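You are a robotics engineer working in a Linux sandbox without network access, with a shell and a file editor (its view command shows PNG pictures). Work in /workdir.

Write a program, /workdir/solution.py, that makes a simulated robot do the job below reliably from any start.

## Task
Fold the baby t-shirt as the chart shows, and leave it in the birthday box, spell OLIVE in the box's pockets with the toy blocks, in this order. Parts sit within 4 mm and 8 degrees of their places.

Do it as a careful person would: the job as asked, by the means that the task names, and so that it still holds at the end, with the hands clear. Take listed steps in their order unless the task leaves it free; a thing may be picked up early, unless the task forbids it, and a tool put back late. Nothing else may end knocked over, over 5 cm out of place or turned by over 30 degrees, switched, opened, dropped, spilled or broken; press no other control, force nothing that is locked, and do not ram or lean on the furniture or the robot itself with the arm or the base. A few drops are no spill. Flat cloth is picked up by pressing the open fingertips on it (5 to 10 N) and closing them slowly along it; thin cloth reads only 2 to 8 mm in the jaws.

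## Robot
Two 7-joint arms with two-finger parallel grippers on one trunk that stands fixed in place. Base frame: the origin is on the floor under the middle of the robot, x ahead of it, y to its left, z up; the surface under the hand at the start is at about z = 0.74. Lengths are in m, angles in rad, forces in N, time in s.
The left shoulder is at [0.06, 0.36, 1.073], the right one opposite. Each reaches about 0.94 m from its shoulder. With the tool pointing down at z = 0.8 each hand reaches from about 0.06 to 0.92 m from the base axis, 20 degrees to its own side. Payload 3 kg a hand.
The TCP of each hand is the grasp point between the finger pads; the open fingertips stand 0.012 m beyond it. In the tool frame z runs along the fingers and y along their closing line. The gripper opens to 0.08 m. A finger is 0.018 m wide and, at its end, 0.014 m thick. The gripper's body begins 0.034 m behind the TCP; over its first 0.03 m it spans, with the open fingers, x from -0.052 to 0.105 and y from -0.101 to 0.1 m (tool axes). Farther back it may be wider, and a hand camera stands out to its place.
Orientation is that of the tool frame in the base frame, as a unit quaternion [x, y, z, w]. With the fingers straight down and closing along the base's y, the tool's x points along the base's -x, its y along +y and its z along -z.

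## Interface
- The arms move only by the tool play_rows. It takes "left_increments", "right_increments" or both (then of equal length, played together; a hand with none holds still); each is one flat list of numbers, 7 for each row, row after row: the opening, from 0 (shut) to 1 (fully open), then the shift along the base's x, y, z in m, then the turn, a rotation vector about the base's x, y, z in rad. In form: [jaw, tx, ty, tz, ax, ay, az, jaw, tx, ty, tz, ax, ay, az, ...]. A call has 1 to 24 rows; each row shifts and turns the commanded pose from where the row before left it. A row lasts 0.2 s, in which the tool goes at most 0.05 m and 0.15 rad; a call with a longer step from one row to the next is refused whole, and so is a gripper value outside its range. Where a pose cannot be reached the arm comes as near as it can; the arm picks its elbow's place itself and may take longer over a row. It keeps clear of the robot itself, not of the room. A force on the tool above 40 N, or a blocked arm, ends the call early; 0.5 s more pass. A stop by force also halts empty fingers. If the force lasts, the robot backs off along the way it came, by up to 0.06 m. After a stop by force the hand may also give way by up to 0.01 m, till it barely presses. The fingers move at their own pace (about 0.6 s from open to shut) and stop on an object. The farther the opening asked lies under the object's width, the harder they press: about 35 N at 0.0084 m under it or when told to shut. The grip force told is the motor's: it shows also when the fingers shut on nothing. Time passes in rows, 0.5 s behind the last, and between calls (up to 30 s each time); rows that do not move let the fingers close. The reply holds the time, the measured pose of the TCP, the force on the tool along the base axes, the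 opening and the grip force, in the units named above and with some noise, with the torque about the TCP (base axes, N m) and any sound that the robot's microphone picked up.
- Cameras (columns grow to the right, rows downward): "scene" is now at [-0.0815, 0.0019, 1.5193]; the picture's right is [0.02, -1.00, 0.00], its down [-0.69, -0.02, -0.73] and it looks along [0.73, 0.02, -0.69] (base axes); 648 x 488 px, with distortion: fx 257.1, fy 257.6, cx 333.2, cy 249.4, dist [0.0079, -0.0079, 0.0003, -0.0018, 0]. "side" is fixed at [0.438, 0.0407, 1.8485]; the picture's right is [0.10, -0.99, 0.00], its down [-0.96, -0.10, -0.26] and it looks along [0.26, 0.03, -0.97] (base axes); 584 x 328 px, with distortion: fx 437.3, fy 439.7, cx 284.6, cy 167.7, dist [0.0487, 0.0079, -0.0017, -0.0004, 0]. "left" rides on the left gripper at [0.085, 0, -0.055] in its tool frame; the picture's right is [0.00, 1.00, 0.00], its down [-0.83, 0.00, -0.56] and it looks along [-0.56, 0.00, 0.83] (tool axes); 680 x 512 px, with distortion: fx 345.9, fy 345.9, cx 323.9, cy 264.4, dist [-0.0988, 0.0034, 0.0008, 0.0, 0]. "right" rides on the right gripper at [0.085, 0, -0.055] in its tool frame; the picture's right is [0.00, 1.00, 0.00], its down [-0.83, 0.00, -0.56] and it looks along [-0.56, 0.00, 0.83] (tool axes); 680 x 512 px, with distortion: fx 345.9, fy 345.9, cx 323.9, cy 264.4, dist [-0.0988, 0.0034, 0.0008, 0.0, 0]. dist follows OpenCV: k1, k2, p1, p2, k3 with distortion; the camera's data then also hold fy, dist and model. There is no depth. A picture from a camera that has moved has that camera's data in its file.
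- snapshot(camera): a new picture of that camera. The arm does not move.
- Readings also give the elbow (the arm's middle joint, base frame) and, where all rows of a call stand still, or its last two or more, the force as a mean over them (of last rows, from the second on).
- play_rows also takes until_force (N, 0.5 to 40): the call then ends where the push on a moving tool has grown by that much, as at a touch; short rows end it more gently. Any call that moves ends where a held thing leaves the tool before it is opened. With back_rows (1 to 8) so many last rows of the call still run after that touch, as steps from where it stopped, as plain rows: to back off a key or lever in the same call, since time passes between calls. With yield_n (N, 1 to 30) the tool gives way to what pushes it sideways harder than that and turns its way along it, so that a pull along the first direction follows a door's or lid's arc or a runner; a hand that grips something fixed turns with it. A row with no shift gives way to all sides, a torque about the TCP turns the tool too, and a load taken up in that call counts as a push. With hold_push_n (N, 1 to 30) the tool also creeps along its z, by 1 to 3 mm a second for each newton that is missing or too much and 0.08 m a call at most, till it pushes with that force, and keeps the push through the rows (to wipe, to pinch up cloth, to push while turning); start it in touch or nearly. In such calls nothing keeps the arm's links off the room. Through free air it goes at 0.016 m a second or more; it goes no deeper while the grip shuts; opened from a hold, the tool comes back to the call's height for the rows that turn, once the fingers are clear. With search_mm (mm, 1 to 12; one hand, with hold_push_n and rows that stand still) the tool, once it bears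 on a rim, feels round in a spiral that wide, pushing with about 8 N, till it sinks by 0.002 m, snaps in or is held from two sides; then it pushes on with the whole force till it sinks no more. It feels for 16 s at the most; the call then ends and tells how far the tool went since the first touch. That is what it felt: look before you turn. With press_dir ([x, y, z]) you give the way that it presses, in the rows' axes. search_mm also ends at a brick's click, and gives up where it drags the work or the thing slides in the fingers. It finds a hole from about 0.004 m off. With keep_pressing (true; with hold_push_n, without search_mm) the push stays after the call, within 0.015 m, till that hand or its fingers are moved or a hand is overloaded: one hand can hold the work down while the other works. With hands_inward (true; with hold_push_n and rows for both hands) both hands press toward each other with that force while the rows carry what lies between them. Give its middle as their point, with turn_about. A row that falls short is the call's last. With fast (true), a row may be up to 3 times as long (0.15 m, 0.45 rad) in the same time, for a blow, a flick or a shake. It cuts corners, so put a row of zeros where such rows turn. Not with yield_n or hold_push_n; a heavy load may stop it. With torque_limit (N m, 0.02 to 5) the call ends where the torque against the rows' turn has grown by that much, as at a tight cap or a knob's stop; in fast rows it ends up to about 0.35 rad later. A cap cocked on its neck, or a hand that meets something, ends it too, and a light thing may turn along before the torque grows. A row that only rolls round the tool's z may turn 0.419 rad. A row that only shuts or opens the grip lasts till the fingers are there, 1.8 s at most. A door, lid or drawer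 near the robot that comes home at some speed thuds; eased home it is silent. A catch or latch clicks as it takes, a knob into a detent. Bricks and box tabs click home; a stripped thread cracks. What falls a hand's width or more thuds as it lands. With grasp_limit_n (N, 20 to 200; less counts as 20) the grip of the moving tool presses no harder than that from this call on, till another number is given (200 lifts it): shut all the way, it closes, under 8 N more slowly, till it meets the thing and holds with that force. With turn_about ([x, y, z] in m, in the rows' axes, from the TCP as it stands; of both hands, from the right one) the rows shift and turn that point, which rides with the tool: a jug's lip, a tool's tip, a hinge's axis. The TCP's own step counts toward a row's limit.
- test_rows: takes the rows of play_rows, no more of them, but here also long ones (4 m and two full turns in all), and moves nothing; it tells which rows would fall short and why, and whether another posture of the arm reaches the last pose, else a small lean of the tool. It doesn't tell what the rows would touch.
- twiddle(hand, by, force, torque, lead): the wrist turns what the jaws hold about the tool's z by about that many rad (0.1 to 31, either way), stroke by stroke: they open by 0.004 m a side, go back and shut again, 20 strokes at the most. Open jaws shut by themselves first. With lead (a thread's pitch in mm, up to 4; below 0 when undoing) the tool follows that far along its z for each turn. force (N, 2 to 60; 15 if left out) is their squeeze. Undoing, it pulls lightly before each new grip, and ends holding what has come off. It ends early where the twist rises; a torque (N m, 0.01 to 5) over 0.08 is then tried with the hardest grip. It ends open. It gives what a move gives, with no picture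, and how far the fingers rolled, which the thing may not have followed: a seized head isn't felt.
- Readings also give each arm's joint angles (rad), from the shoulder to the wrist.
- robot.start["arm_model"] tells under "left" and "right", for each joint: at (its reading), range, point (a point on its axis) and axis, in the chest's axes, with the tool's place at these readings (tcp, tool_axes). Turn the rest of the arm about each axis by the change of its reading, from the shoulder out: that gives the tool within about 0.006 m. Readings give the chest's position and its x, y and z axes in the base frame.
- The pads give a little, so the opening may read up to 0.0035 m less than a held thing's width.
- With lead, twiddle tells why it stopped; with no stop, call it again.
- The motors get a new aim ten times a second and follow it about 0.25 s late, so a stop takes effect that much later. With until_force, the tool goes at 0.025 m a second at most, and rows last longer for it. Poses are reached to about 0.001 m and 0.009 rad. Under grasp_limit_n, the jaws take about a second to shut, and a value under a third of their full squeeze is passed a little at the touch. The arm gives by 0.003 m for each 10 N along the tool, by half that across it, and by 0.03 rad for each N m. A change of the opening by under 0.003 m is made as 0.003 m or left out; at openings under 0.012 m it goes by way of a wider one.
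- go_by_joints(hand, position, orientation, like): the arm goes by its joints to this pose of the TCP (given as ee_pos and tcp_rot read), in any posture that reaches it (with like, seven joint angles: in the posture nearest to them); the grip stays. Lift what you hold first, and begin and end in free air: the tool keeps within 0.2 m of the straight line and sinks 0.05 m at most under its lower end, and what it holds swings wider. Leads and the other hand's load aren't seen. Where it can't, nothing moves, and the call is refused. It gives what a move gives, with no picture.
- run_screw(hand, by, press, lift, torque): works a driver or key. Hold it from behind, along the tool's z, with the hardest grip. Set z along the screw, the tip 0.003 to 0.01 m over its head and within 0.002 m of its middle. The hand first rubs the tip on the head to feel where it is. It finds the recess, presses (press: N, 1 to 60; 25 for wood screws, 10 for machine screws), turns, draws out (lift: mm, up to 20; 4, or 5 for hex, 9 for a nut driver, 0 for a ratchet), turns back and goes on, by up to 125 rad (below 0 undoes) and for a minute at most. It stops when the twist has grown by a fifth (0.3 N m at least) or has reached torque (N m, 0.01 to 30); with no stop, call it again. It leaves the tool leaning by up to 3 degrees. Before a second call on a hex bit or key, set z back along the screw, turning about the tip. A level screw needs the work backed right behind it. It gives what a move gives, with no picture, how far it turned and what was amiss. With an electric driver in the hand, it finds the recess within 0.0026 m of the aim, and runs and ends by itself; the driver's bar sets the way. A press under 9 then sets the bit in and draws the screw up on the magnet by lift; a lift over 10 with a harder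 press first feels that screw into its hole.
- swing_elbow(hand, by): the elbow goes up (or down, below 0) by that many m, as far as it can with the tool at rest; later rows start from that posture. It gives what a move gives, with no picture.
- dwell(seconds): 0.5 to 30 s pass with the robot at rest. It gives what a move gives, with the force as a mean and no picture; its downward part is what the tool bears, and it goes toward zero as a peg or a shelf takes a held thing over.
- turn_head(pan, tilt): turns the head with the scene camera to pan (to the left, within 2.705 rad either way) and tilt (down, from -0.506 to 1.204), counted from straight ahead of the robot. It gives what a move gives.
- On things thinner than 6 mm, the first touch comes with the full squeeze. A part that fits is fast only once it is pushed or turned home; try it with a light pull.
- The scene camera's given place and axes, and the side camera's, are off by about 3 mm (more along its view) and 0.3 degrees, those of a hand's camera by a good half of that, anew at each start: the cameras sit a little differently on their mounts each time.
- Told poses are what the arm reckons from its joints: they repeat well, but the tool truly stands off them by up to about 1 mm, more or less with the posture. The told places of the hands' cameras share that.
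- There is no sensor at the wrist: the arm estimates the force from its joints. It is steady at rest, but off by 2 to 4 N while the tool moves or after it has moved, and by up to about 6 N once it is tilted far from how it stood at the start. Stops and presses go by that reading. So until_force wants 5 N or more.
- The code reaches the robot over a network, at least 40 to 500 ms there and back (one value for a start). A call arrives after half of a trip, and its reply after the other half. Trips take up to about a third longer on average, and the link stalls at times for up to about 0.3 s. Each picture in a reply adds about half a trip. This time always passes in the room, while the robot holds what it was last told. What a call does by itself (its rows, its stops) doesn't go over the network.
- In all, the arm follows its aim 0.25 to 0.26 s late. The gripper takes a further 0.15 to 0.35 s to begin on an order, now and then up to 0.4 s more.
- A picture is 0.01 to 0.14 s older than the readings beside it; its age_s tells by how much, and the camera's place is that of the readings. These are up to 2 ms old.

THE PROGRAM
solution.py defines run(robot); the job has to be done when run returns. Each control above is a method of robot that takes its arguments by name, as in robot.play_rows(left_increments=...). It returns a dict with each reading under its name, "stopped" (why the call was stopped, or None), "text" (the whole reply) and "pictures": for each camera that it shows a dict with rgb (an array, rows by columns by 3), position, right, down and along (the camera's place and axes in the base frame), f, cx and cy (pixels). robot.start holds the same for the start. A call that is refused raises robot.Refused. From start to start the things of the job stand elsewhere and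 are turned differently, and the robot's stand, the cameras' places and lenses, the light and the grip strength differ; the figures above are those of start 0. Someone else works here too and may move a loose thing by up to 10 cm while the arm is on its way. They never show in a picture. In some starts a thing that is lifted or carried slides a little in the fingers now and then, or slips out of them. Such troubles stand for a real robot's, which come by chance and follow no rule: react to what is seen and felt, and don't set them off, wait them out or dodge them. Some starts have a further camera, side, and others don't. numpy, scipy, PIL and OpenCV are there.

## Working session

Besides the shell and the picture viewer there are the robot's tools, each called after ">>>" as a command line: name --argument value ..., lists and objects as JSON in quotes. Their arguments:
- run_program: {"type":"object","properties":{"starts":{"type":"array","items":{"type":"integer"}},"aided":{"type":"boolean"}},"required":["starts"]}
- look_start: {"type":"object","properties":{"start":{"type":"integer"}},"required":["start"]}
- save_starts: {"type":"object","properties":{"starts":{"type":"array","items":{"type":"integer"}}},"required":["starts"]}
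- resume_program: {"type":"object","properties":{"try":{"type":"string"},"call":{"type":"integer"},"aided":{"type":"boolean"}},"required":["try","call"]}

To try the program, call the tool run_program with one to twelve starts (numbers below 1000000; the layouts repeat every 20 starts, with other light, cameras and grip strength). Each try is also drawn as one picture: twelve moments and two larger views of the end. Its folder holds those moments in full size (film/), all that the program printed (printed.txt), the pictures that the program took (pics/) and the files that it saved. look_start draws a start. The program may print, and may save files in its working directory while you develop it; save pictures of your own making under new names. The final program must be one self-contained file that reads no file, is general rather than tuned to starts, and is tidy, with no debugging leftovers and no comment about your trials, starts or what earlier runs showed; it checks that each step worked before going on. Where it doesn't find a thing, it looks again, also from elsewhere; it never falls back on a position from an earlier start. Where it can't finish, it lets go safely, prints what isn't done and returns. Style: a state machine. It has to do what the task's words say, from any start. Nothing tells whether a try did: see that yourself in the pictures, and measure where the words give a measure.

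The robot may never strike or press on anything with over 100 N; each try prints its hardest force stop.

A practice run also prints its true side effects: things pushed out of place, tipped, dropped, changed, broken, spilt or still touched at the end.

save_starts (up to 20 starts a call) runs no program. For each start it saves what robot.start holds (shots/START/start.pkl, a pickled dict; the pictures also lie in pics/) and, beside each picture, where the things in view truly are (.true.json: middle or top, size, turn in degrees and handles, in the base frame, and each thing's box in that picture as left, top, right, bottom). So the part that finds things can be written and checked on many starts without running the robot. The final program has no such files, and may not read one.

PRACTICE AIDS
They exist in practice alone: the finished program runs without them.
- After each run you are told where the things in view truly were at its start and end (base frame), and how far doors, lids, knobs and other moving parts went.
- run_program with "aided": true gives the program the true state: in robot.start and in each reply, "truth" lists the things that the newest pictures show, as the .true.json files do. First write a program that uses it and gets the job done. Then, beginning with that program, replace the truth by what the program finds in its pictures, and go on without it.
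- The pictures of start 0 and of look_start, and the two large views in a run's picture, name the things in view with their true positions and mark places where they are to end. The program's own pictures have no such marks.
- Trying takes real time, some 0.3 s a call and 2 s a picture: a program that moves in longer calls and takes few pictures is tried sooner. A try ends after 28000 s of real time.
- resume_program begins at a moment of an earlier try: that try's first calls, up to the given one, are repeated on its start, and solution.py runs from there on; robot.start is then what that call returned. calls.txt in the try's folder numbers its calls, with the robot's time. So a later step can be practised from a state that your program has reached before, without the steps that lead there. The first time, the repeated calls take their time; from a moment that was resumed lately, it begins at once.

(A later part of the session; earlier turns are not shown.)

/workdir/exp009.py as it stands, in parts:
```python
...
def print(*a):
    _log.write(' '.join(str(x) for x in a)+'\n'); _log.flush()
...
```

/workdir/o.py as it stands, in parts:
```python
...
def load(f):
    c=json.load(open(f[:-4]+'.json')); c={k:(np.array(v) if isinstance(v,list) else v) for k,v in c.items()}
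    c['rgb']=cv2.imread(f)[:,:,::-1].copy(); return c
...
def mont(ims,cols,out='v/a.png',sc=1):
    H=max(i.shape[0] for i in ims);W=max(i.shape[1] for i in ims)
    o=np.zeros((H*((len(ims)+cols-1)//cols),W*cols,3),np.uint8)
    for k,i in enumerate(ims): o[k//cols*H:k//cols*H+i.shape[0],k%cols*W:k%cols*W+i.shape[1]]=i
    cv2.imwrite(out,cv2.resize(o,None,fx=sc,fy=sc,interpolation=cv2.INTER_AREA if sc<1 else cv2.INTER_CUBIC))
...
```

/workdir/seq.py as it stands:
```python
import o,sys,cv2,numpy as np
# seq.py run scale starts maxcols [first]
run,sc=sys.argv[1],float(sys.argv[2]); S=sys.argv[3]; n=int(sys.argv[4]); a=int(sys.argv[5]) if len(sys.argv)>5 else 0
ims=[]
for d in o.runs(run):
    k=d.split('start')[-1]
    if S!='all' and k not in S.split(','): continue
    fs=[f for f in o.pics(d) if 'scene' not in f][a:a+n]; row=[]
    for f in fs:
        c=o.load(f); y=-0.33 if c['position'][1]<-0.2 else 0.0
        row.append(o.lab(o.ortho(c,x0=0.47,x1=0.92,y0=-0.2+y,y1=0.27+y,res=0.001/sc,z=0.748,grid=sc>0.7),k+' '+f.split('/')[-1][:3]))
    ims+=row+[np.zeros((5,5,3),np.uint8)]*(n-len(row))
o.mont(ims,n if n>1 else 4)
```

```bash
cd /workdir; python3 -c "
import pickle,numpy as np
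s=pickle.load(open('shots/0/start.pkl','rb'))
print(s.keys())
for h in ('left','right'):
    m=s['arm_model'][h]
    print(h, m.keys() if isinstance(m,dict) else type(m))
    print(m)
"
for k in 5 6 9 10 12 13; do echo == $k; cat runs/010_start$k/log.txt | cut -c1-260; done
```

```text
dict_keys(['stopped', 'text', 'time_s', 'left_ee_pos', 'left_tcp_rot', 'left_force', 'left_wrist_torque', 'left_width', 'left_grip_force', 'left_joint angles', 'left_elbow', 'right_ee_pos', 'right_tcp_rot', 'right_force', 'right_wrist_torque', 'right_width', 'right_grip_force', 'right_joint angles', 'right_elbow', 'chest position', 'chest axes', 'head pan, tilt', 'pictures', 'arm_model'])
left dict_keys(['at', 'range', 'point', 'axis', 'slides', 'tcp', 'tool_axes'])
{'at': [0.01117, -0.44838, -0.03438, 2.52008, -0.0171, 1.06936, -0.01134], 'range': [[-2.86234, 2.86234], [-1.72788, 1.72788], [-2.86234, 2.86234], [0.10472, 3.03687], [-2.86234, 2.86234], [-0.57596, 3.12414], [-3.64774, 2.07694]], 'point': [[0.06, 0.36, 0.0], [0.06, 0.36, 0.0], [-0.077, 0.3615, 0.2848], [-0.0026, 0.3635, 0.3205], [0.3737, 0.3693, 0.2084], [0.3737, 0.3693, 0.2084], [0.4618, 0.3704, 0.1014]], 'axis': [[0.0, 0.0, -1.0], [0.0111, 0.9999, 0.0], [0.4334, -0.0048, -0.9012], [-0.0198, 0.9997, -0.0149], [-0.877, -0.0102, 0.4804], [-0.0116, 0.9999, 0.0001], [-0.0004, -0.0001, 1.0]], 'slides': [False, False, False, False, False, False, False], 'tcp': [0.4618, 0.3704, 0.0014], 'tool_axes': [[-1.0, -0.0002, -0.0004], [-0.0002, 1.0, 0.0001], [0.0004, 0.0001, -1.0]]}
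right dict_keys(['at', 'range', 'point', 'axis', 'slides', 'tcp', 'tool_axes'])
{'at': [0.40945, 0.44488, 0.08936, 1.61757, -0.04328, 1.08176, 0.51016], 'range': [[-2.86234, 2.86234], [-1.72788, 1.72788], [-2.86234, 2.86234], [0.10472, 3.03687], [-2.86234, 2.86234], [-0.57596, 3.12414], [-3.64774, 2.07694]], 'point': [[0.06, -0.36, 0.0], [0.06, -0.36, 0.0], [0.1848, -0.3059, 0.2852], [0.2499, -0.2696, 0.2499], [0.5811, -0.0882, 0.142], [0.5811, -0.0882, 0.142], [0.6578, -0.0452, 0.0349]], 'axis': [[0.0, 0.0, 1.0], [-0.3981, 0.9173, 0.0], [0.3948, 0.1713, 0.9026], [-0.4704, 0.8816, 0.0384], [0.7699, 0.4312, -0.4703], [-0.4886, 0.8725, 0.0002], [-0.0007, -0.0001, -1.0]], 'slides': [False, False, False, False, False, False, False], 'tcp': [0.6578, -0.0452, -0.0651], 'tool_axes': [[-1.0, -0.0002, 0.0007], [-0.0002, 1.0, -0.0001], [-0.0007, -0.0001, -1.0]]}
== 5
[look] t=2.4 l [0.7119, 0.3698, 1.0292] w 0.0801 Fz -2.5 g 0.1 tilt 12 | r [0.7264, -0.2992, 1.0053] w 0.0801 Fz 0.9 g 0.1 tilt 16
[look] t=8.7 l [0.6814, 0.3717, 1.0073] w 0.0801 Fz 0.8 g 0.1 tilt 23 | r [0.7205, -0.3008, 0.9296] w 0.0801 Fz 2.3 g 0.1 tilt 23
SHORT {'left': (array([0.72 , 0.365, 0.925]), array([0.6814, 0.3707, 1.0072])), 'right': (array([ 0.81, -0.3 ,  0.85]), array([ 0.7267, -0.3004,  0.9244]))} ['left hand out of reach, approached as far as the arm can: row 1 (row 1: joint 2, 7 at its end (1 is a
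[look] t=10.8 l [0.6814, 0.3707, 1.0072] w 0.0801 Fz 2.1 g 0.0 tilt 23 | r [0.7267, -0.3004, 0.9244] w 0.0801 Fz 1.8 g 0.0 tilt 22
orange {'name': 'orange toy block', 'centre': [0.6, 0.441, 0.756], 'size': [0.032, 0.032, 0.032], 'yaw': -102.0, 'tilt': 0, 'foot_top_z': [0.74, 0.772]}
SHORT {'left': (array([0.6  , 0.441, 0.85 ]), array([0.6796, 0.3714, 1.0059]))} ['left hand out of reach, approached as far as the arm can: row 1 (row 1: joint 2, 7 at its end (1 is at the shoulder); short by 0.013 m and 0.14 rad)']
SHORT {'left': (array([0.6  , 0.441, 0.764]), array([0.6796, 0.3714, 1.0059]))} ['left hand out of reach, approached as far as the arm can: row 1 (row 1: joint 2, 7 at its end (1 is at the shoulder); short by 0.019 m and 0.14 rad)']
[grasp] t=17.6 l [0.6796, 0.3714, 1.0059] w 0.0 Fz -0.7 g 17.0 tilt 24
SHORT {'left': (array([0.6  , 0.441, 0.85 ]), array([0.6796, 0.3713, 1.0059]))} ['left hand out of reach, approached as far as the arm can: row 1 (row 1: joint 2, 7 at its end (1 is at the shoulder); short by 0.015 m and 0.14 rad)']
[held] t=18.5 l [0.6796, 0.3713, 1.0059] w 0.0 Fz -0.7 g 17.7 tilt 24
SHORT {'left': (array([ 0.6   , -0.06  ,  0.7645]), array([0.6796, 0.3714, 1.0058]))} ['left hand out of reach, approached as far as the arm can: row 1 (row 1: joint 2, 7 at its end (1 is at the shoulder); short by 0.033 m and 0.14 rad)']
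[put] t=19.5 l [0.6796, 0.3714, 1.0058] w 0.0 Fz -0.7 g 17.6 tilt 24
SHORT {'left': (array([0.6 , 0.3 , 0.95]), array([0.6796, 0.3714, 1.0058]))} ['left hand out of reach, approached as far as the arm can: row 1 (row 1: joint 2, 7 at its end (1 is at the shoulder); short by 0.033 m and 0.14 rad)']
{'name': 'orange toy block', 'centre': [0.6, 0.441, 0.756], 'size': [0.032, 0.032, 0.032], 'yaw': -102.0, 'tilt': 0, 'foot_top_z': [0.74, 0.772]}
== 6
[look] t=2.1 l [0.7117, 0.3701, 1.0271] w 0.0801 Fz 0.2 g 0.1 tilt 12 | r [0.727, -0.3, 1.004] w 0.0801 Fz 1.3 g 0.1 tilt 16
[look] t=9.0 l [0.6815, 0.3702, 1.0056] w 0.0801 Fz -1.7 g 0.1 tilt 24 | r [0.7196, -0.3001, 0.925] w 0.0801 Fz 0.6 g 0.1 tilt 24
[look] t=13.9 l [0.7193, 0.3655, 0.9265] w 0.0801 Fz 0.3 g 0.0 tilt 0 | r [0.8107, -0.2997, 0.8496] w 0.0801 Fz 0.8 g 0.1 tilt 0
orange {'name': 'orange toy block', 'centre': [0.587, 0.352, 0.756], 'size': [0.032, 0.032, 0.032], 'yaw': -96.0, 'tilt': 0, 'foot_top_z': [0.74, 0.772]}
[grasp] t=25.4 l [0.5869, 0.3513, 0.7631] w 0.0315 Fz 0.2 g 43.1 tilt 0
[held] t=26.8 l [0.5858, 0.352, 0.8499] w 0.0315 Fz -0.5 g 43.8 tilt 0
STOP stopped in row 10 (left hand): the held thing left the tool; the commanded pose is now the measured one
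SHORT {'left': (array([ 0.6   , -0.06  ,  0.7645]), array([ 0.601 , -0.0605,  0.829 ]))} ['stopped in row 10 (left hand): the held thing left the tool; the commanded pose is now the measured one']
[put] t=30.7 l [0.601, -0.0605, 0.829] w 0.0 Fz 0.6 g 30.3 tilt 0
{'name': 'orange toy block', 'centre': [0.551, -0.005, 0.756], 'size': [0.032, 0.032, 0.032], 'yaw': -121.0, 'tilt': 90, 'foot_top_z': [0.74, 0.772]}
[grasp] t=42.3 r [0.5505, -0.005, 0.7698] w 0.0312 Fz 1.5 g 44.3 tilt 0
[over] t=46.1 r [0.8455, -0.3007, 0.8207] w 0.0309 Fz 1.4 g 43.7 tilt 0
{'name': 'orange toy block', 'centre': [0.845, -0.3, 0.803], 'size': [0.032, 0.032, 0.032], 'yaw': -90.0, 'tilt': 90, 'foot_top_z': [0.786, 0.819]}
STOP stopped in row 1 (right hand): the force on the tool changed by as much as was asked; the commanded pose now l
[down] t=49.5 r [0.8454, -0.2989, 0.8065] w 0.0309 Fz 4.2 g 44.4 tilt 0
{'name': 'orange toy block', 'centre': [0.846, -0.299, 0.79], 'size': [0.032, 0.032, 0.032], 'yaw': -90.0, 'tilt': 91, 'foot_top_z': [0.773, 0.806]}
[open] t=52.1 r [0.8444, -0.2989, 0.8055] w 0.038 Fz 1.4 g 0.0 tilt 0
{'name': 'orange toy block', 'centre': [0.843, -0.3, 0.785], 'size': [0.032, 0.032, 0.032], 'yaw': -90.0, 'tilt': 117, 'foot_top_z': [0.763, 0.806]}
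real 117.06510186195374 54.5
== 9
[look] t=3.0 l [0.7116, 0.1701, 1.0287] w 0.0801 Fz -1.1 g 0.1 tilt 12 | r [0.727, -0.4988, 1.0057] w 0.0801 Fz 0.5 g 0.0 tilt 16
[look] t=8.9 l [0.6804, 0.1698, 1.005] w 0.0801 Fz -1.4 g 0.1 tilt 24 | r [0.7206, -0.5012, 0.9242] w 0.0801 Fz 1.3 g 0.0 tilt 24
[look] t=12.8 l [0.7201, 0.1647, 0.9244] w 0.0801 Fz -1.9 g 0.1 tilt 0 | r [0.8103, -0.4994, 0.8498] w 0.0801 Fz 2.0 g 0.0 tilt 0
orange {'name': 'orange toy block', 'centre': [0.593, 0.129, 0.756], 'size': [0.032, 0.032, 0.032], 'yaw': -155.0, 'tilt': 0, 'foot_top_z': [0.74, 0.772]}
[grasp] t=21.1 l [0.5929, 0.1287, 0.7648] w 0.0315 Fz -0.2 g 39.6 tilt 0
[held] t=22.4 l [0.5924, 0.1295, 0.8497] w 0.0315 Fz -2.3 g 39.9 tilt 0
[put] t=25.6 l [0.6009, 0.03, 0.7649] w 0.0315 Fz -1.8 g 40.4 tilt 1
{'name': 'orange toy block', 'centre': [0.601, 0.03, 0.756], 'size': [0.032, 0.032, 0.032], 'yaw': -89.0, 'tilt': 0, 'foot_top_z': [0.74, 0.772]}
[grasp] t=35.8 r [0.6009, 0.0298, 0.7703] w 0.0311 Fz 1.1 g 40.3 tilt 0
[over] t=39.9 r [0.8453, -0.5009, 0.8194] w 0.0311 Fz -0.1 g 39.9 tilt 1
{'name': 'orange toy block', 'centre': [0.846, -0.501, 0.803], 'size': [0.032, 0.032, 0.032], 'yaw': -90.0, 'tilt': 2, 'foot_top_z': [0.786, 0.819]}
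STOP stopped in row 1 (right hand): the force on the tool changed by as much as was asked; the commanded pose now l
[down] t=42.4 r [0.8456, -0.5001, 0.8062] w 0.0311 Fz 4.3 g 39.7 tilt 2
{'name': 'orange toy block', 'centre': [0.846, -0.5, 0.789], 'size': [0.032, 0.032, 0.032], 'yaw': -90.0, 'tilt': 2, 'foot_top_z': [0.773, 0.806]}
[open] t=44.4 r [0.8449, -0.4999, 0.8052] w 0.0381 Fz 2.5 g 0.1 tilt 2
{'name': 'orange toy block', 'centre': [0.842, -0.5, 0.784], 'size': [0.032, 0.032, 0.032], 'yaw': -90.0, 'tilt': 27, 'foot_top_z': [0.762, 0.805]}
real 111.29815196990967 46.2
== 10
[look] t=2.7 l [0.7118, 0.3693, 1.0287] w 0.08 Fz -0.1 g 0.1 tilt 12 | r [0.7264, -0.3011, 1.0033] w 0.08 Fz 0.0 g 0.1 tilt 16
SHORT {'left': (array([0.68  , 0.37  , 1.0043]), array([0.6867, 0.3699, 1.009 ])), 'right': (array([ 0.72  , -0.3   ,  0.9243]), array([ 0.7214, -0.3009,  0.9404]))} ['right hand out of reach, approached as far as the arm can: row 18 (row 18: joint 7 at its en
[look] t=9.7 l [0.6867, 0.3699, 1.009] w 0.08 Fz 0.0 g 0.0 tilt 23 | r [0.7214, -0.3009, 0.9404] w 0.08 Fz -0.2 g 0.1 tilt 23
SHORT {'left': (array([0.72 , 0.365, 0.925]), array([0.6885, 0.369 , 1.0036])), 'right': (array([ 0.81, -0.3 ,  0.85]), array([ 0.7214, -0.2996,  0.939 ]))} ['right hand out of reach, approached as far as the arm can: row 1 (row 1: joint 7 at its end (1 is at 
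[look] t=12.7 l [0.6885, 0.369, 1.0036] w 0.08 Fz 0.4 g 0.1 tilt 22 | r [0.7214, -0.2996, 0.939] w 0.08 Fz 1.4 g 0.1 tilt 23
SHORT {'right': (array([ 0.55, -0.3 ,  0.95]), array([ 0.7214, -0.2997,  0.9391]))} ['right hand out of reach, approached as far as the arm can: row 1 (row 1: joint 7 at its end (1 is at the shoulder); short by 0.011 m and 0.14 rad)']
blue {'name': 'blue toy block', 'centre': [0.599, 0.433, 0.756], 'size': [0.032, 0.032, 0.032], 'yaw': -4.0, 'tilt': 0, 'foot_top_z': [0.74, 0.772]}
[grasp] t=23.3 l [0.5984, 0.4322, 0.7642] w 0.0314 Fz 1.3 g 36.6 tilt 0
[held] t=24.7 l [0.5986, 0.4333, 0.8492] w 0.0314 Fz 0.2 g 37.5 tilt 0
[put] t=28.9 l [0.6005, -0.06, 0.7652] w 0.0314 Fz -0.1 g 36.8 tilt 0
SHORT {'right': (array([ 0.6 , -0.06,  0.85]), array([ 0.7214, -0.2996,  0.9392]))} ['right hand out of reach, approached as far as the arm can: row 1 (row 1: joint 7 at its end (1 is at the shoulder); short by 0.018 m and 0.14 rad)']
{'name': 'blue toy block', 'centre': [0.601, -0.06, 0.756], 'size': [0.032, 0.032, 0.032], 'yaw': -90.0, 'tilt': 0, 'foot_top_z': [0.74, 0.772]}
SHORT {'right': (array([ 0.601, -0.06 ,  0.77 ]), array([ 0.7214, -0.2996,  0.9391]))} ['right hand out of reach, approached as far as the arm can: row 1 (row 1: joint 7 at its end (1 is at the shoulder); short by 0.02 m and 0.14 rad)']
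[grasp] t=38.4 r [0.7214, -0.2996, 0.9391] w 0.0 Fz -0.8 g 28.6 tilt 23
SHORT {'right': (array([ 0.845, -0.3  ,  0.82 ]), array([ 0.7214, -0.2996,  0.9391]))} ['right hand out of reach, approached as far as the arm can: row 1 (row 1: joint 7 at its end (1 is at the shoulder); short by 0.026 m and 0.0 rad)']
[over] t=40.8 r [0.7214, -0.2996, 0.9391] w 0.0 Fz -0.8 g 28.4 tilt 23
{'name': 'blue toy block', 'centre': [0.601, -0.06, 0.756], 'size': [0.032, 0.032, 0.032], 'yaw': -90.0, 'tilt': 0, 'foot_top_z': [0.74, 0.772]}
SHORT {'right': (array([ 0.845, -0.3  ,  0.8  ]), array([ 0.7214, -0.2996,  0.9391]))} ['right hand out of reach, approached as far as the arm can: row 1 (row 1: joint 7 at its end (1 is at the shoulder); short by 0.012 m and 0.14 rad)']
[down] t=43.6 r [0.7214, -0.2996, 0.9391] w 0.0 Fz -0.8 g 28.8 tilt 23
{'name': 'blue toy block', 'centre': [0.601, -0.06, 0.756], 'size': [0.032, 0.032, 0.032], 'yaw': -90.0, 'tilt': 0, 'foot_top_z': [0.74, 0.772]}
[open] t=45.6 r [0.7214, -0.2996, 0.9391] w 0.038 Fz -0.7 g 0.0 tilt 23
SHORT {'right': (array([ 0.81, -0.3 ,  0.85]), array([ 0.7214, -0.2996,  0.9391]))} ['right hand out of reach, approached as far as the arm can: row 1 (row 1: joint 7 at its end (1 is at the shoulder); short by 0.01 m and 0.14 rad)']
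{'name': 'blue toy block', 'centre': [0.601, -0.06, 0.756], 'size': [0.032, 0.032, 0.032], 'yaw': -90.0, 'tilt': 0, 'foot_top_z': [0.74, 0.772]}
real 103.25401568412781 46.8
== 12
[look] t=2.4 l [0.7105, 0.3701, 1.0288] w 0.08 Fz 0.4 g 0.1 tilt 12 | r [0.7265, -0.2993, 1.0034] w 0.08 Fz 1.5 g 0.0 tilt 16
[look] t=8.5 l [0.6801, 0.3696, 1.0043] w 0.08 Fz 2.7 g 0.0 tilt 24 | r [0.7197, -0.2996, 0.9244] w 0.08 Fz 3.3 g 0.0 tilt 24
[look] t=11.9 l [0.7197, 0.3657, 0.9249] w 0.08 Fz -0.4 g 0.0 tilt 0 | r [0.81, -0.2996, 0.8498] w 0.08 Fz 0.1 g 0.1 tilt 0
orange {'name': 'orange toy block', 'centre': [0.592, 0.398, 0.756], 'size': [0.032, 0.032, 0.032], 'yaw': -114.0, 'tilt': 0, 'foot_top_z': [0.74, 0.772]}
[grasp] t=19.9 l [0.5919, 0.3979, 0.7637] w 0.0316 Fz 1.4 g 33.7 tilt 0
[held] t=21.0 l [0.5911, 0.3986, 0.8505] w 0.0316 Fz 1.1 g 32.7 tilt 0
[put] t=24.4 l [0.6013, -0.0608, 0.7644] w 0.0316 Fz -1.1 g 32.7 tilt 0
{'name': 'orange toy block', 'centre': [0.601, -0.061, 0.756], 'size': [0.032, 0.032, 0.032], 'yaw': -90.0, 'tilt': 0, 'foot_top_z': [0.74, 0.772]}
[grasp] t=34.4 r [0.6018, -0.0606, 0.7705] w 0.0312 Fz 1.9 g 32.6 tilt 0
[over] t=37.2 r [0.8443, -0.2993, 0.8204] w 0.0312 Fz 1.4 g 33.1 tilt 0
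{'name': 'orange toy block', 'centre': [0.844, -0.299, 0.806], 'size': [0.032, 0.032, 0.032], 'yaw': -90.0, 'tilt': 0, 'foot_top_z': [0.79, 0.822]}
STOP stopped in row 1 (right hand): the force on the tool changed by as much as was asked; the commanded pose now l
[down] t=39.3 r [0.8457, -0.3004, 0.8032] w 0.0312 Fz 3.7 g 32.9 tilt 1
{'name': 'orange toy block', 'centre': [0.846, -0.3, 0.79], 'size': [0.032, 0.032, 0.032], 'yaw': -90.0, 'tilt': 1, 'foot_top_z': [0.773, 0.806]}
[open] t=40.9 r [0.8447, -0.3001, 0.8018] w 0.0382 Fz 2.5 g 0.0 tilt 0
{'name': 'orange toy block', 'centre': [0.841, -0.3, 0.784], 'size': [0.032, 0.032, 0.032], 'yaw': -90.0, 'tilt': 26, 'foot_top_z': [0.762, 0.805]}
real 105.25236439704895 42.4
== 13
[look] t=2.6 l [0.7119, 0.3703, 1.0285] w 0.08 Fz 1.0 g 0.0 tilt 12 | r [0.7264, -0.2991, 1.0051] w 0.08 Fz 0.6 g 0.1 tilt 16
[look] t=9.3 l [0.6816, 0.3706, 1.0065] w 0.08 Fz 0.6 g 0.0 tilt 24 | r [0.7201, -0.3008, 0.9295] w 0.08 Fz 0.6 g 0.1 tilt 24
SHORT {'left': (array([0.72 , 0.365, 0.925]), array([0.6816, 0.3705, 1.0065])), 'right': (array([ 0.81, -0.3 ,  0.85]), array([ 0.7266, -0.2996,  0.9246]))} ['left hand out of reach, approached as far as the arm can: row 1 (row 1: joint 2, 7 at its end (1 is a
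[look] t=10.8 l [0.6816, 0.3705, 1.0065] w 0.08 Fz 0.3 g 0.1 tilt 24 | r [0.7266, -0.2996, 0.9246] w 0.08 Fz 2.2 g 0.0 tilt 22
orange {'name': 'orange toy block', 'centre': [0.586, 0.448, 0.756], 'size': [0.032, 0.032, 0.032], 'yaw': -112.0, 'tilt': 0, 'foot_top_z': [0.74, 0.772]}
SHORT {'left': (array([0.586, 0.448, 0.85 ]), array([0.6808, 0.37  , 1.0061]))} ['left hand out of reach, approached as far as the arm can: row 1 (row 1: joint 2, 7 at its end (1 is at the shoulder); short by 0.017 m and 0.14 rad)']
SHORT {'left': (array([0.586, 0.448, 0.764]), array([0.6808, 0.37  , 1.0061]))} ['left hand out of reach, approached as far as the arm can: row 1 (row 1: joint 2, 7 at its end (1 is at the shoulder); short by 0.021 m and 0.14 rad)']
[grasp] t=18.0 l [0.6808, 0.37, 1.0061] w 0.0 Fz 1.3 g 25.8 tilt 24
SHORT {'left': (array([0.586, 0.448, 0.85 ]), array([0.6808, 0.37  , 1.0061]))} ['left hand out of reach, approached as far as the arm can: row 1 (row 1: joint 2, 7 at its end (1 is at the shoulder); short by 0.017 m and 0.14 rad)']
[held] t=18.9 l [0.6808, 0.37, 1.0061] w 0.0 Fz 1.4 g 26.1 tilt 24
SHORT {'left': (array([ 0.6   , -0.06  ,  0.7645]), array([0.6808, 0.37  , 1.0061]))} ['left hand out of reach, approached as far as the arm can: row 1 (row 1: joint 2, 7 at its end (1 is at the shoulder); short by 0.033 m and 0.14 rad)']
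[put] t=20.1 l [0.6808, 0.37, 1.0061] w 0.0 Fz 1.4 g 25.1 tilt 24
SHORT {'left': (array([0.6 , 0.3 , 0.95]), array([0.6808, 0.37  , 1.0061]))} ['left hand out of reach, approached as far as the arm can: row 1 (row 1: joint 2, 7 at its end (1 is at the shoulder); short by 0.033 m and 0.14 rad)']
{'name': 'orange toy block', 'centre': [0.586, 0.448, 0.756], 'size': [0.032, 0.032, 0.032], 'yaw': -112.0, 'tilt': 0, 'foot_top_z': [0.74, 0.772]}
```

```bash
cd /workdir; python3 seq.py 009 0.55 3,5,6,11,13 8; cat runs/009_start6/log.txt | cut -c1-250; tail -n 32 runs/009_start6/calls.txt | cut -c1-160
```

```text
exp 6 {'s6': 'c', 's7': 'v', 'sweep': 0.762}
[shut] t=11.5 r [0.7383, 0.0086, 0.7561] w 0.0049 Fz 3.7 g 8.0 tilt 10 | l [0.6901, 0.1565, 0.7557] w 0.0016 Fz 4.0 g 43.9 tilt 10
[firm] t=14.2 r [0.7378, 0.0084, 0.7576] w 0.0036 Fz 0.8 g 44.0 tilt 10 | l [0.6901, 0.1565, 0.7556] w 0.0016 Fz 4.1 g 43.4 tilt 10
[up] t=17.9 l [0.4496, 0.1844, 1.0983] w 0.0016 Fz -0.2 g 43.3 tilt 0 | r [0.4498, -0.0951, 1.0305] w 0.0036 Fz -0.1 g 44.3 tilt 0
[laid] t=22.0 l [0.8397, 0.1908, 0.7623] w 0.0016 Fz 0.9 g 43.5 tilt 3 | r [0.7804, -0.0889, 0.7619] w 0.0036 Fz 1.1 g 44.0 tilt 0
   shirt  {'centre': [0.681, 0.066, 0.742], 'top_z': 0.759, 'own_corners': [[0.836, -0.065, 0.755], [0.61, -0.138, 0.747], [0.506, 0.094, 0.688], [0.851, 0.203, 0.744]], 'lies_open': 0.94, 'neck': [0.637, 0.213, 0.742]}
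[swept] t=36.5 r [0.8711, -0.0281, 0.7634] w 0.0117 Fz 2.3 g 0.0 tilt 39
   shirt  {'centre': [0.682, 0.066, 0.742], 'top_z': 0.753, 'own_corners': [[0.854, -0.061, 0.749], [0.612, -0.14, 0.746], [0.505, 0.094, 0.688], [0.851, 0.203, 0.744]], 'lies_open': 0.95, 'neck': [0.637, 0.213, 0.742]}
side {'left': array([0.8244, 0.1643]), 'right': array([ 0.8414, -0.0504])} nk [0.633  0.2195] u [-0.2946  0.9556]
[shut] t=51.2 l [0.8247, 0.1645, 0.7547] w 0.0018 Fz 3.8 g 44.2 tilt 1 | r [0.841, -0.0509, 0.758] w 0.0 Fz 4.4 g 31.6 tilt 19
[folded] t=54.8 l [0.6507, 0.1115, 0.7641] w 0.0018 Fz 0.7 g 43.9 tilt 0 | r [0.7588, -0.0758, 0.7642] w 0.0 Fz 1.5 g 32.1 tilt 0
   shirt  {'centre': [0.664, 0.06, 0.745], 'top_z': 0.785, 'own_corners': [[0.799, -0.083, 0.747], [0.615, -0.137, 0.746], [0.501, 0.092, 0.693], [0.663, 0.132, 0.771]], 'lies_open': 0.73, 'neck': [0.641, 0.215, 0.742]}
[pressed] t=68.5 l [0.7115, 0.1627, 0.7609] w 0.0075 Fz 2.1 g 0.0 tilt 0 | r [0.7752, -0.0175, 0.7619] w 0.0081 Fz 2.3 g 0.0 tilt 2
[pushed] t=70.0 l [0.7621, 0.1628, 0.759] w 0.0075 Fz -0.7 g 0.1 tilt 0 | r [0.8247, -0.0161, 0.762] w 0.0081 Fz 0.1 g 0.0 tilt 17
   shirt  {'centre': [0.669, 0.059, 0.744], 'top_z': 0.785, 'own_corners': [[0.823, -0.081, 0.755], [0.616, -0.138, 0.746], [0.499, 0.092, 0.696], [0.676, 0.123, 0.771]], 'lies_open': 0.77, 'neck': [0.644, 0.214, 0.742]}
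far edge from collar 0.10089788001032238
side {'left': array([0.528 , 0.0597]), 'right': array([ 0.6193, -0.1198])} nk [0.6005 0.2125] u [-0.3993  0.9168]
[shut] t=83.5 l [0.5282, 0.0592, 0.7547] w 0.0026 Fz 4.3 g 43.5 tilt 0 | r [0.6194, -0.1197, 0.7555] w 0.0021 Fz 3.6 g 44.0 tilt 0
[folded] t=86.4 l [0.6658, 0.1214, 0.7645] w 0.0026 Fz 1.7 g 44.4 tilt 0 | r [0.7349, -0.0692, 0.7648] w 0.0021 Fz -0.2 g 43.9 tilt 0
   shirt  {'centre': [0.689, 0.068, 0.747], 'top_z': 0.772, 'own_corners': [[0.816, -0.085, 0.755], [0.752, -0.078, 0.753], [0.606, 0.144, 0.757], [0.672, 0.125, 0.758]], 'lies_open': 0.51, 'neck': [0.637, 0.213, 0.742]}
strip len 0.348 widths [0.136, 0.141, 0.136, 0.138, 0.137, 0.147] collar off 0.005 u [-0.3907  0.9205]
[pressed] t=99.6 l [0.6518, 0.1575, 0.7617] w 0.0718 Fz 0.7 g 0.0 tilt 0 | r [0.74, -0.0494, 0.7618] w 0.072 Fz 1.4 g 0.1 tilt 0
[pushed] t=104.2 l [0.7934, 0.0878, 0.7583] w 0.0718 Fz 3.1 g 0.1 tilt 1 | r [0.5834, 0.003, 0.7567] w 0.072 Fz 3.0 g 0.1 tilt 0
   shirt  {'centre': [0.705, 0.051, 0.747], 'top_z': 0.772, 'own_corners': [[0.562, -0.084, 0.755], [0.556, -0.013, 0.753], [0.781, 0.136, 0.755], [0.761, 0.071, 0.758]], 'lies_open': 0.52, 'neck': [0.849, 0.106, 0.742]}
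strip len 0.346 widths [0.13, 0.141, 0.138, 0.14, 0.145, 0.154] collar off 0.009 u [0.9063 0.4227]
[shut] t=118.6 l [0.5324, 0.0268, 0.7575] w 0.0026 Fz 3.2 g 44.0 tilt 8 | r [0.5765, -0.0676, 0.7577] w 0.0018 Fz 3.9 g 43.8 tilt 8
[folded] t=125.4 l [0.7494, 0.1268, 0.7723] w 0.0026 Fz 0.9 g 44.5 tilt 8 | r [0.7944, 0.0339, 0.772] w 0.0018 Fz 0.6 g 44.5 tilt 16
   shirt  {'centre': [0.705, 0.055, 0.754], 'top_z': 0.778, 'own_corners': [[0.802, 0.025, 0.758], [0.782, 0.089, 0.742], [0.711, 0.109, 0.751], [0.693, 0.044, 0.757]], 'lies_open': 0.25, 'neck': [0.778, 0.082, 0.742]}
strip len 0.168 widths [0.149, 0.148, 0.149, 0.147, 0.145, 0.143] collar off 0.006 u [0.9193 0.3936]
[shut] t=143.1 r [0.7614, 0.0726, 0.7615] w 0.007 Fz 4.0 g 29.2 tilt 12
[up] t=145.9 r [0.6289, 0.0157, 0.9778] w 0.007 Fz -0.1 g 29.2 tilt 0
[laid] t=151.4 r [0.6914, -0.3566, 0.7725] w 0.0068 Fz 5.9 g 27.4 tilt 0
[opened] t=153.8 r [0.6903, -0.3566, 0.7715] w 0.0798 Fz 2.3 g 0.2 tilt 0
   shirt  {'centre': [0.703, -0.38, 0.768], 'top_z': 0.82, 'own_corners': [[0.741, -0.316, 0.749], [0.709, -0.333, 0.76], [0.668, -0.369, 0.772], [0.715, -0.401, 0.766]], 'lies_open': 0.16, 'neck': [0.703, -0.338, 0.767]}
real 2225.7406997680664
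34 86.4 s play_rows
35 88.6 s play_rows
36 90.0 s play_rows
37 92.8 s play_rows
38 93.3 s snapshot
39 96.4 s play_rows
40 98.2 s play_rows
41 99.6 s play_rows
42 104.2 s play_rows
43 105.7 s play_rows
44 110.8 s play_rows
45 111.3 s snapshot
46 114.4 s play_rows
47 116.4 s play_rows
48 118.6 s play_rows
49 120.4 s play_rows
50 125.4 s play_rows
51 127.9 s play_rows
52 129.6 s play_rows
53 133.4 s play_rows
54 133.8 s snapshot
55 137.4 s play_rows
56 139.4 s play_rows
57 143.1 s play_rows
58 145.9 s play_rows
59 146.3 s snapshot
60 151.4 s play_rows
61 153.8 s play_rows
62 156.1 s play_rows
63 157.5 s play_rows
64 160.7 s play_rows
65 161.2 s snapshot
```

View /workdir/v/a.png

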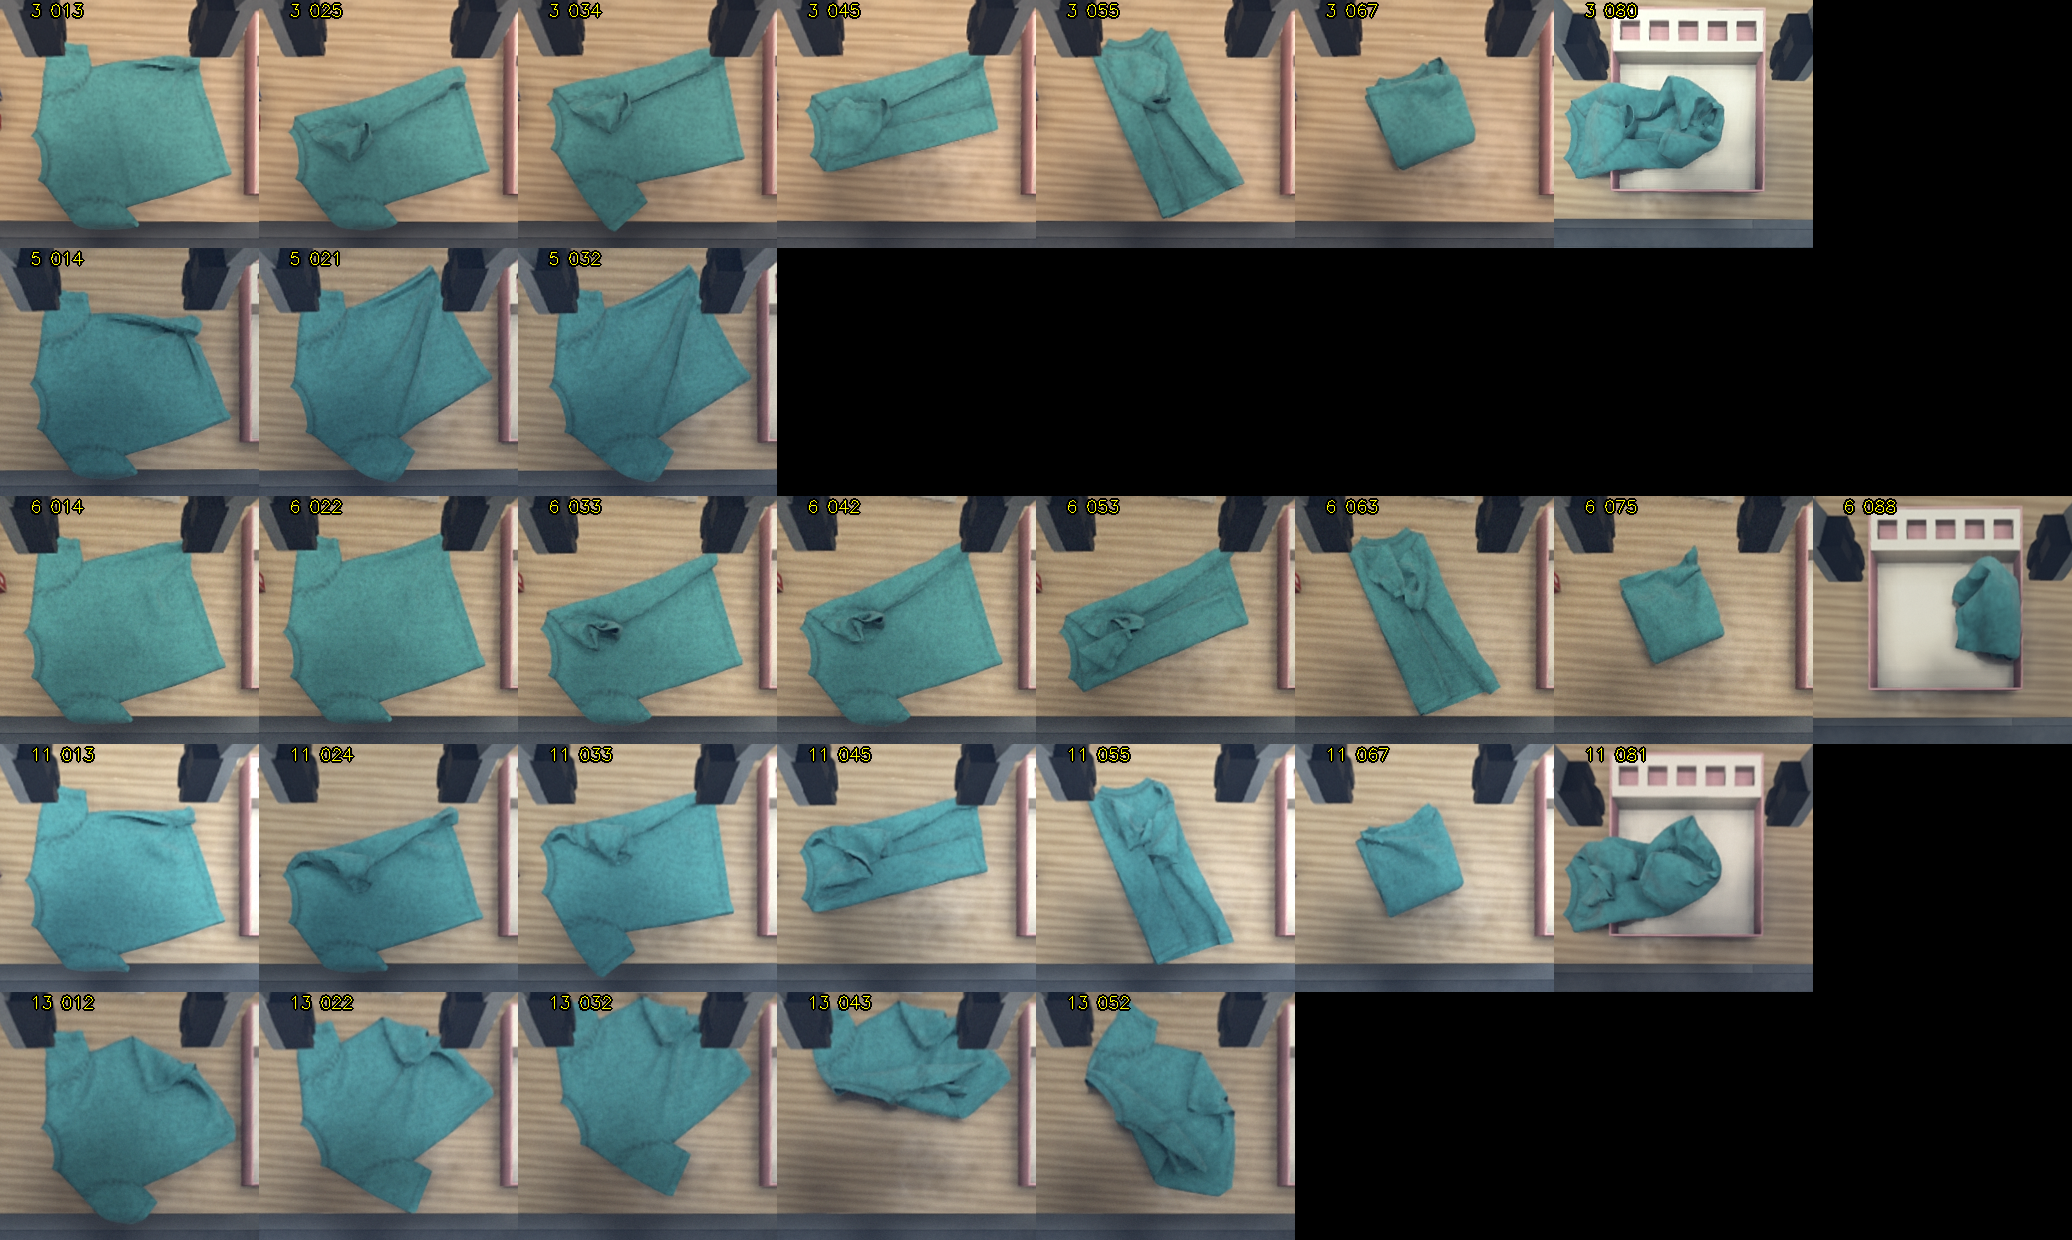

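```bash
cd /workdir; cat > t4.py <<'E'
import pickle,cv2,numpy as np,o
T=pickle.load(open('runs/010_start12/shots.pkl','rb'))
ims=[]
for t in T:
    ims.append(o.lab(t['pic']['rgb'][:,:,::-1].copy(),t['tag']+' '+t['cam']))
    print(t['tag'],t['cam'],np.round(t['pic']['position'],3),[k for k in t['pic'] if k!='rgb'])
for x in T[1]['truth']: print(x)
o.mont(ims,3)
E
python3 t4.py
```

```text
blocks left [0.638 0.371 1.101] ['position', 'right', 'down', 'along', 'f', 'cx', 'cy', 'fy', 'dist', 'model', 'age_s']
box right [ 0.659 -0.3    1.078] ['position', 'right', 'down', 'along', 'f', 'cx', 'cy', 'fy', 'dist', 'model', 'age_s']
blocks2 left [0.78 0.37 1.02] ['position', 'right', 'down', 'along', 'f', 'cx', 'cy', 'fy', 'dist', 'model', 'age_s']
box2 right [ 0.819 -0.3    0.939] ['position', 'right', 'down', 'along', 'f', 'cx', 'cy', 'fy', 'dist', 'model', 'age_s']
blocks3 left [0.72  0.451 0.98 ] ['position', 'right', 'down', 'along', 'f', 'cx', 'cy', 'fy', 'dist', 'model', 'age_s']
box3 right [ 0.81  -0.385  0.903] ['position', 'right', 'down', 'along', 'f', 'cx', 'cy', 'fy', 'dist', 'model', 'age_s']
hover left [0.513 0.433 0.906] ['position', 'right', 'down', 'along', 'f', 'cx', 'cy', 'fy', 'dist', 'model', 'age_s']
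held left [0.513 0.433 0.905] ['position', 'right', 'down', 'along', 'f', 'cx', 'cy', 'fy', 'dist', 'model', 'age_s']
hover right [ 0.598 -0.146  0.904] ['position', 'right', 'down', 'along', 'f', 'cx', 'cy', 'fy', 'dist', 'model', 'age_s']
held right [ 0.844 -0.384  0.874] ['position', 'right', 'down', 'along', 'f', 'cx', 'cy', 'fy', 'dist', 'model', 'age_s']
down right [ 0.845 -0.386  0.857] ['position', 'right', 'down', 'along', 'f', 'cx', 'cy', 'fy', 'dist', 'model', 'age_s']
after right [ 0.81  -0.386  0.904] ['position', 'right', 'down', 'along', 'f', 'cx', 'cy', 'fy', 'dist', 'model', 'age_s']
{'name': 'birthday box', 'top': [0.69, -0.3, 0.744], 'size': [0.252, 0.232], 'yaw': -90.0}
{'name': 'baby t-shirt', 'centre': [0.769, 0.097, 0.761], 'corners': [[0.731, -0.011, 0.754], [0.893, 0.061, 0.744], [0.769, 0.18, 0.767], [0.69, 0.167, 0.75]], 'top_z': 0.802, 'own_corners': [[0.739, 0.002, 0.742], [0.781, 0.033, 0.762], [0.884, 0.055, 0.743], [0.702, 0.171, 0.741]], 'lies_open': 0.27, 'neck': [0.86, 0.099, 0.748]}
{'name': 'red toy block', 'centre': [0.807, 0.37, 0.756], 'size': [0.032, 0.032, 0.032], 'yaw': -69.0, 'tilt': 0, 'foot_top_z': [0.74, 0.772]}
{'name': 'orange toy block', 'centre': [0.592, 0.398, 0.756], 'size': [0.032, 0.032, 0.032], 'yaw': -114.0, 'tilt': 0, 'foot_top_z': [0.74, 0.772]}
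{'name': 'green toy block', 'centre': [0.919, 0.441, 0.756], 'size': [0.032, 0.032, 0.032], 'yaw': -86.0, 'tilt': 0, 'foot_top_z': [0.74, 0.772]}
{'name': 'blue toy block', 'centre': [0.714, 0.345, 0.756], 'size': [0.032, 0.032, 0.032], 'yaw': -47.0, 'tilt': 0, 'foot_top_z': [0.74, 0.772]}
{'name': 'purple toy block', 'centre': [0.803, 0.288, 0.756], 'size': [0.032, 0.032, 0.032], 'yaw': -76.0, 'tilt': 0, 'foot_top_z': [0.74, 0.772]}
{'name': 'birthday box', 'centre': [0.725, -0.3, 0.757], 'size': [0.26, 0.31, 0.035], 'yaw': -90.0, 'tilt': 0, 'foot_top_z': [0.74, 0.775]}
```

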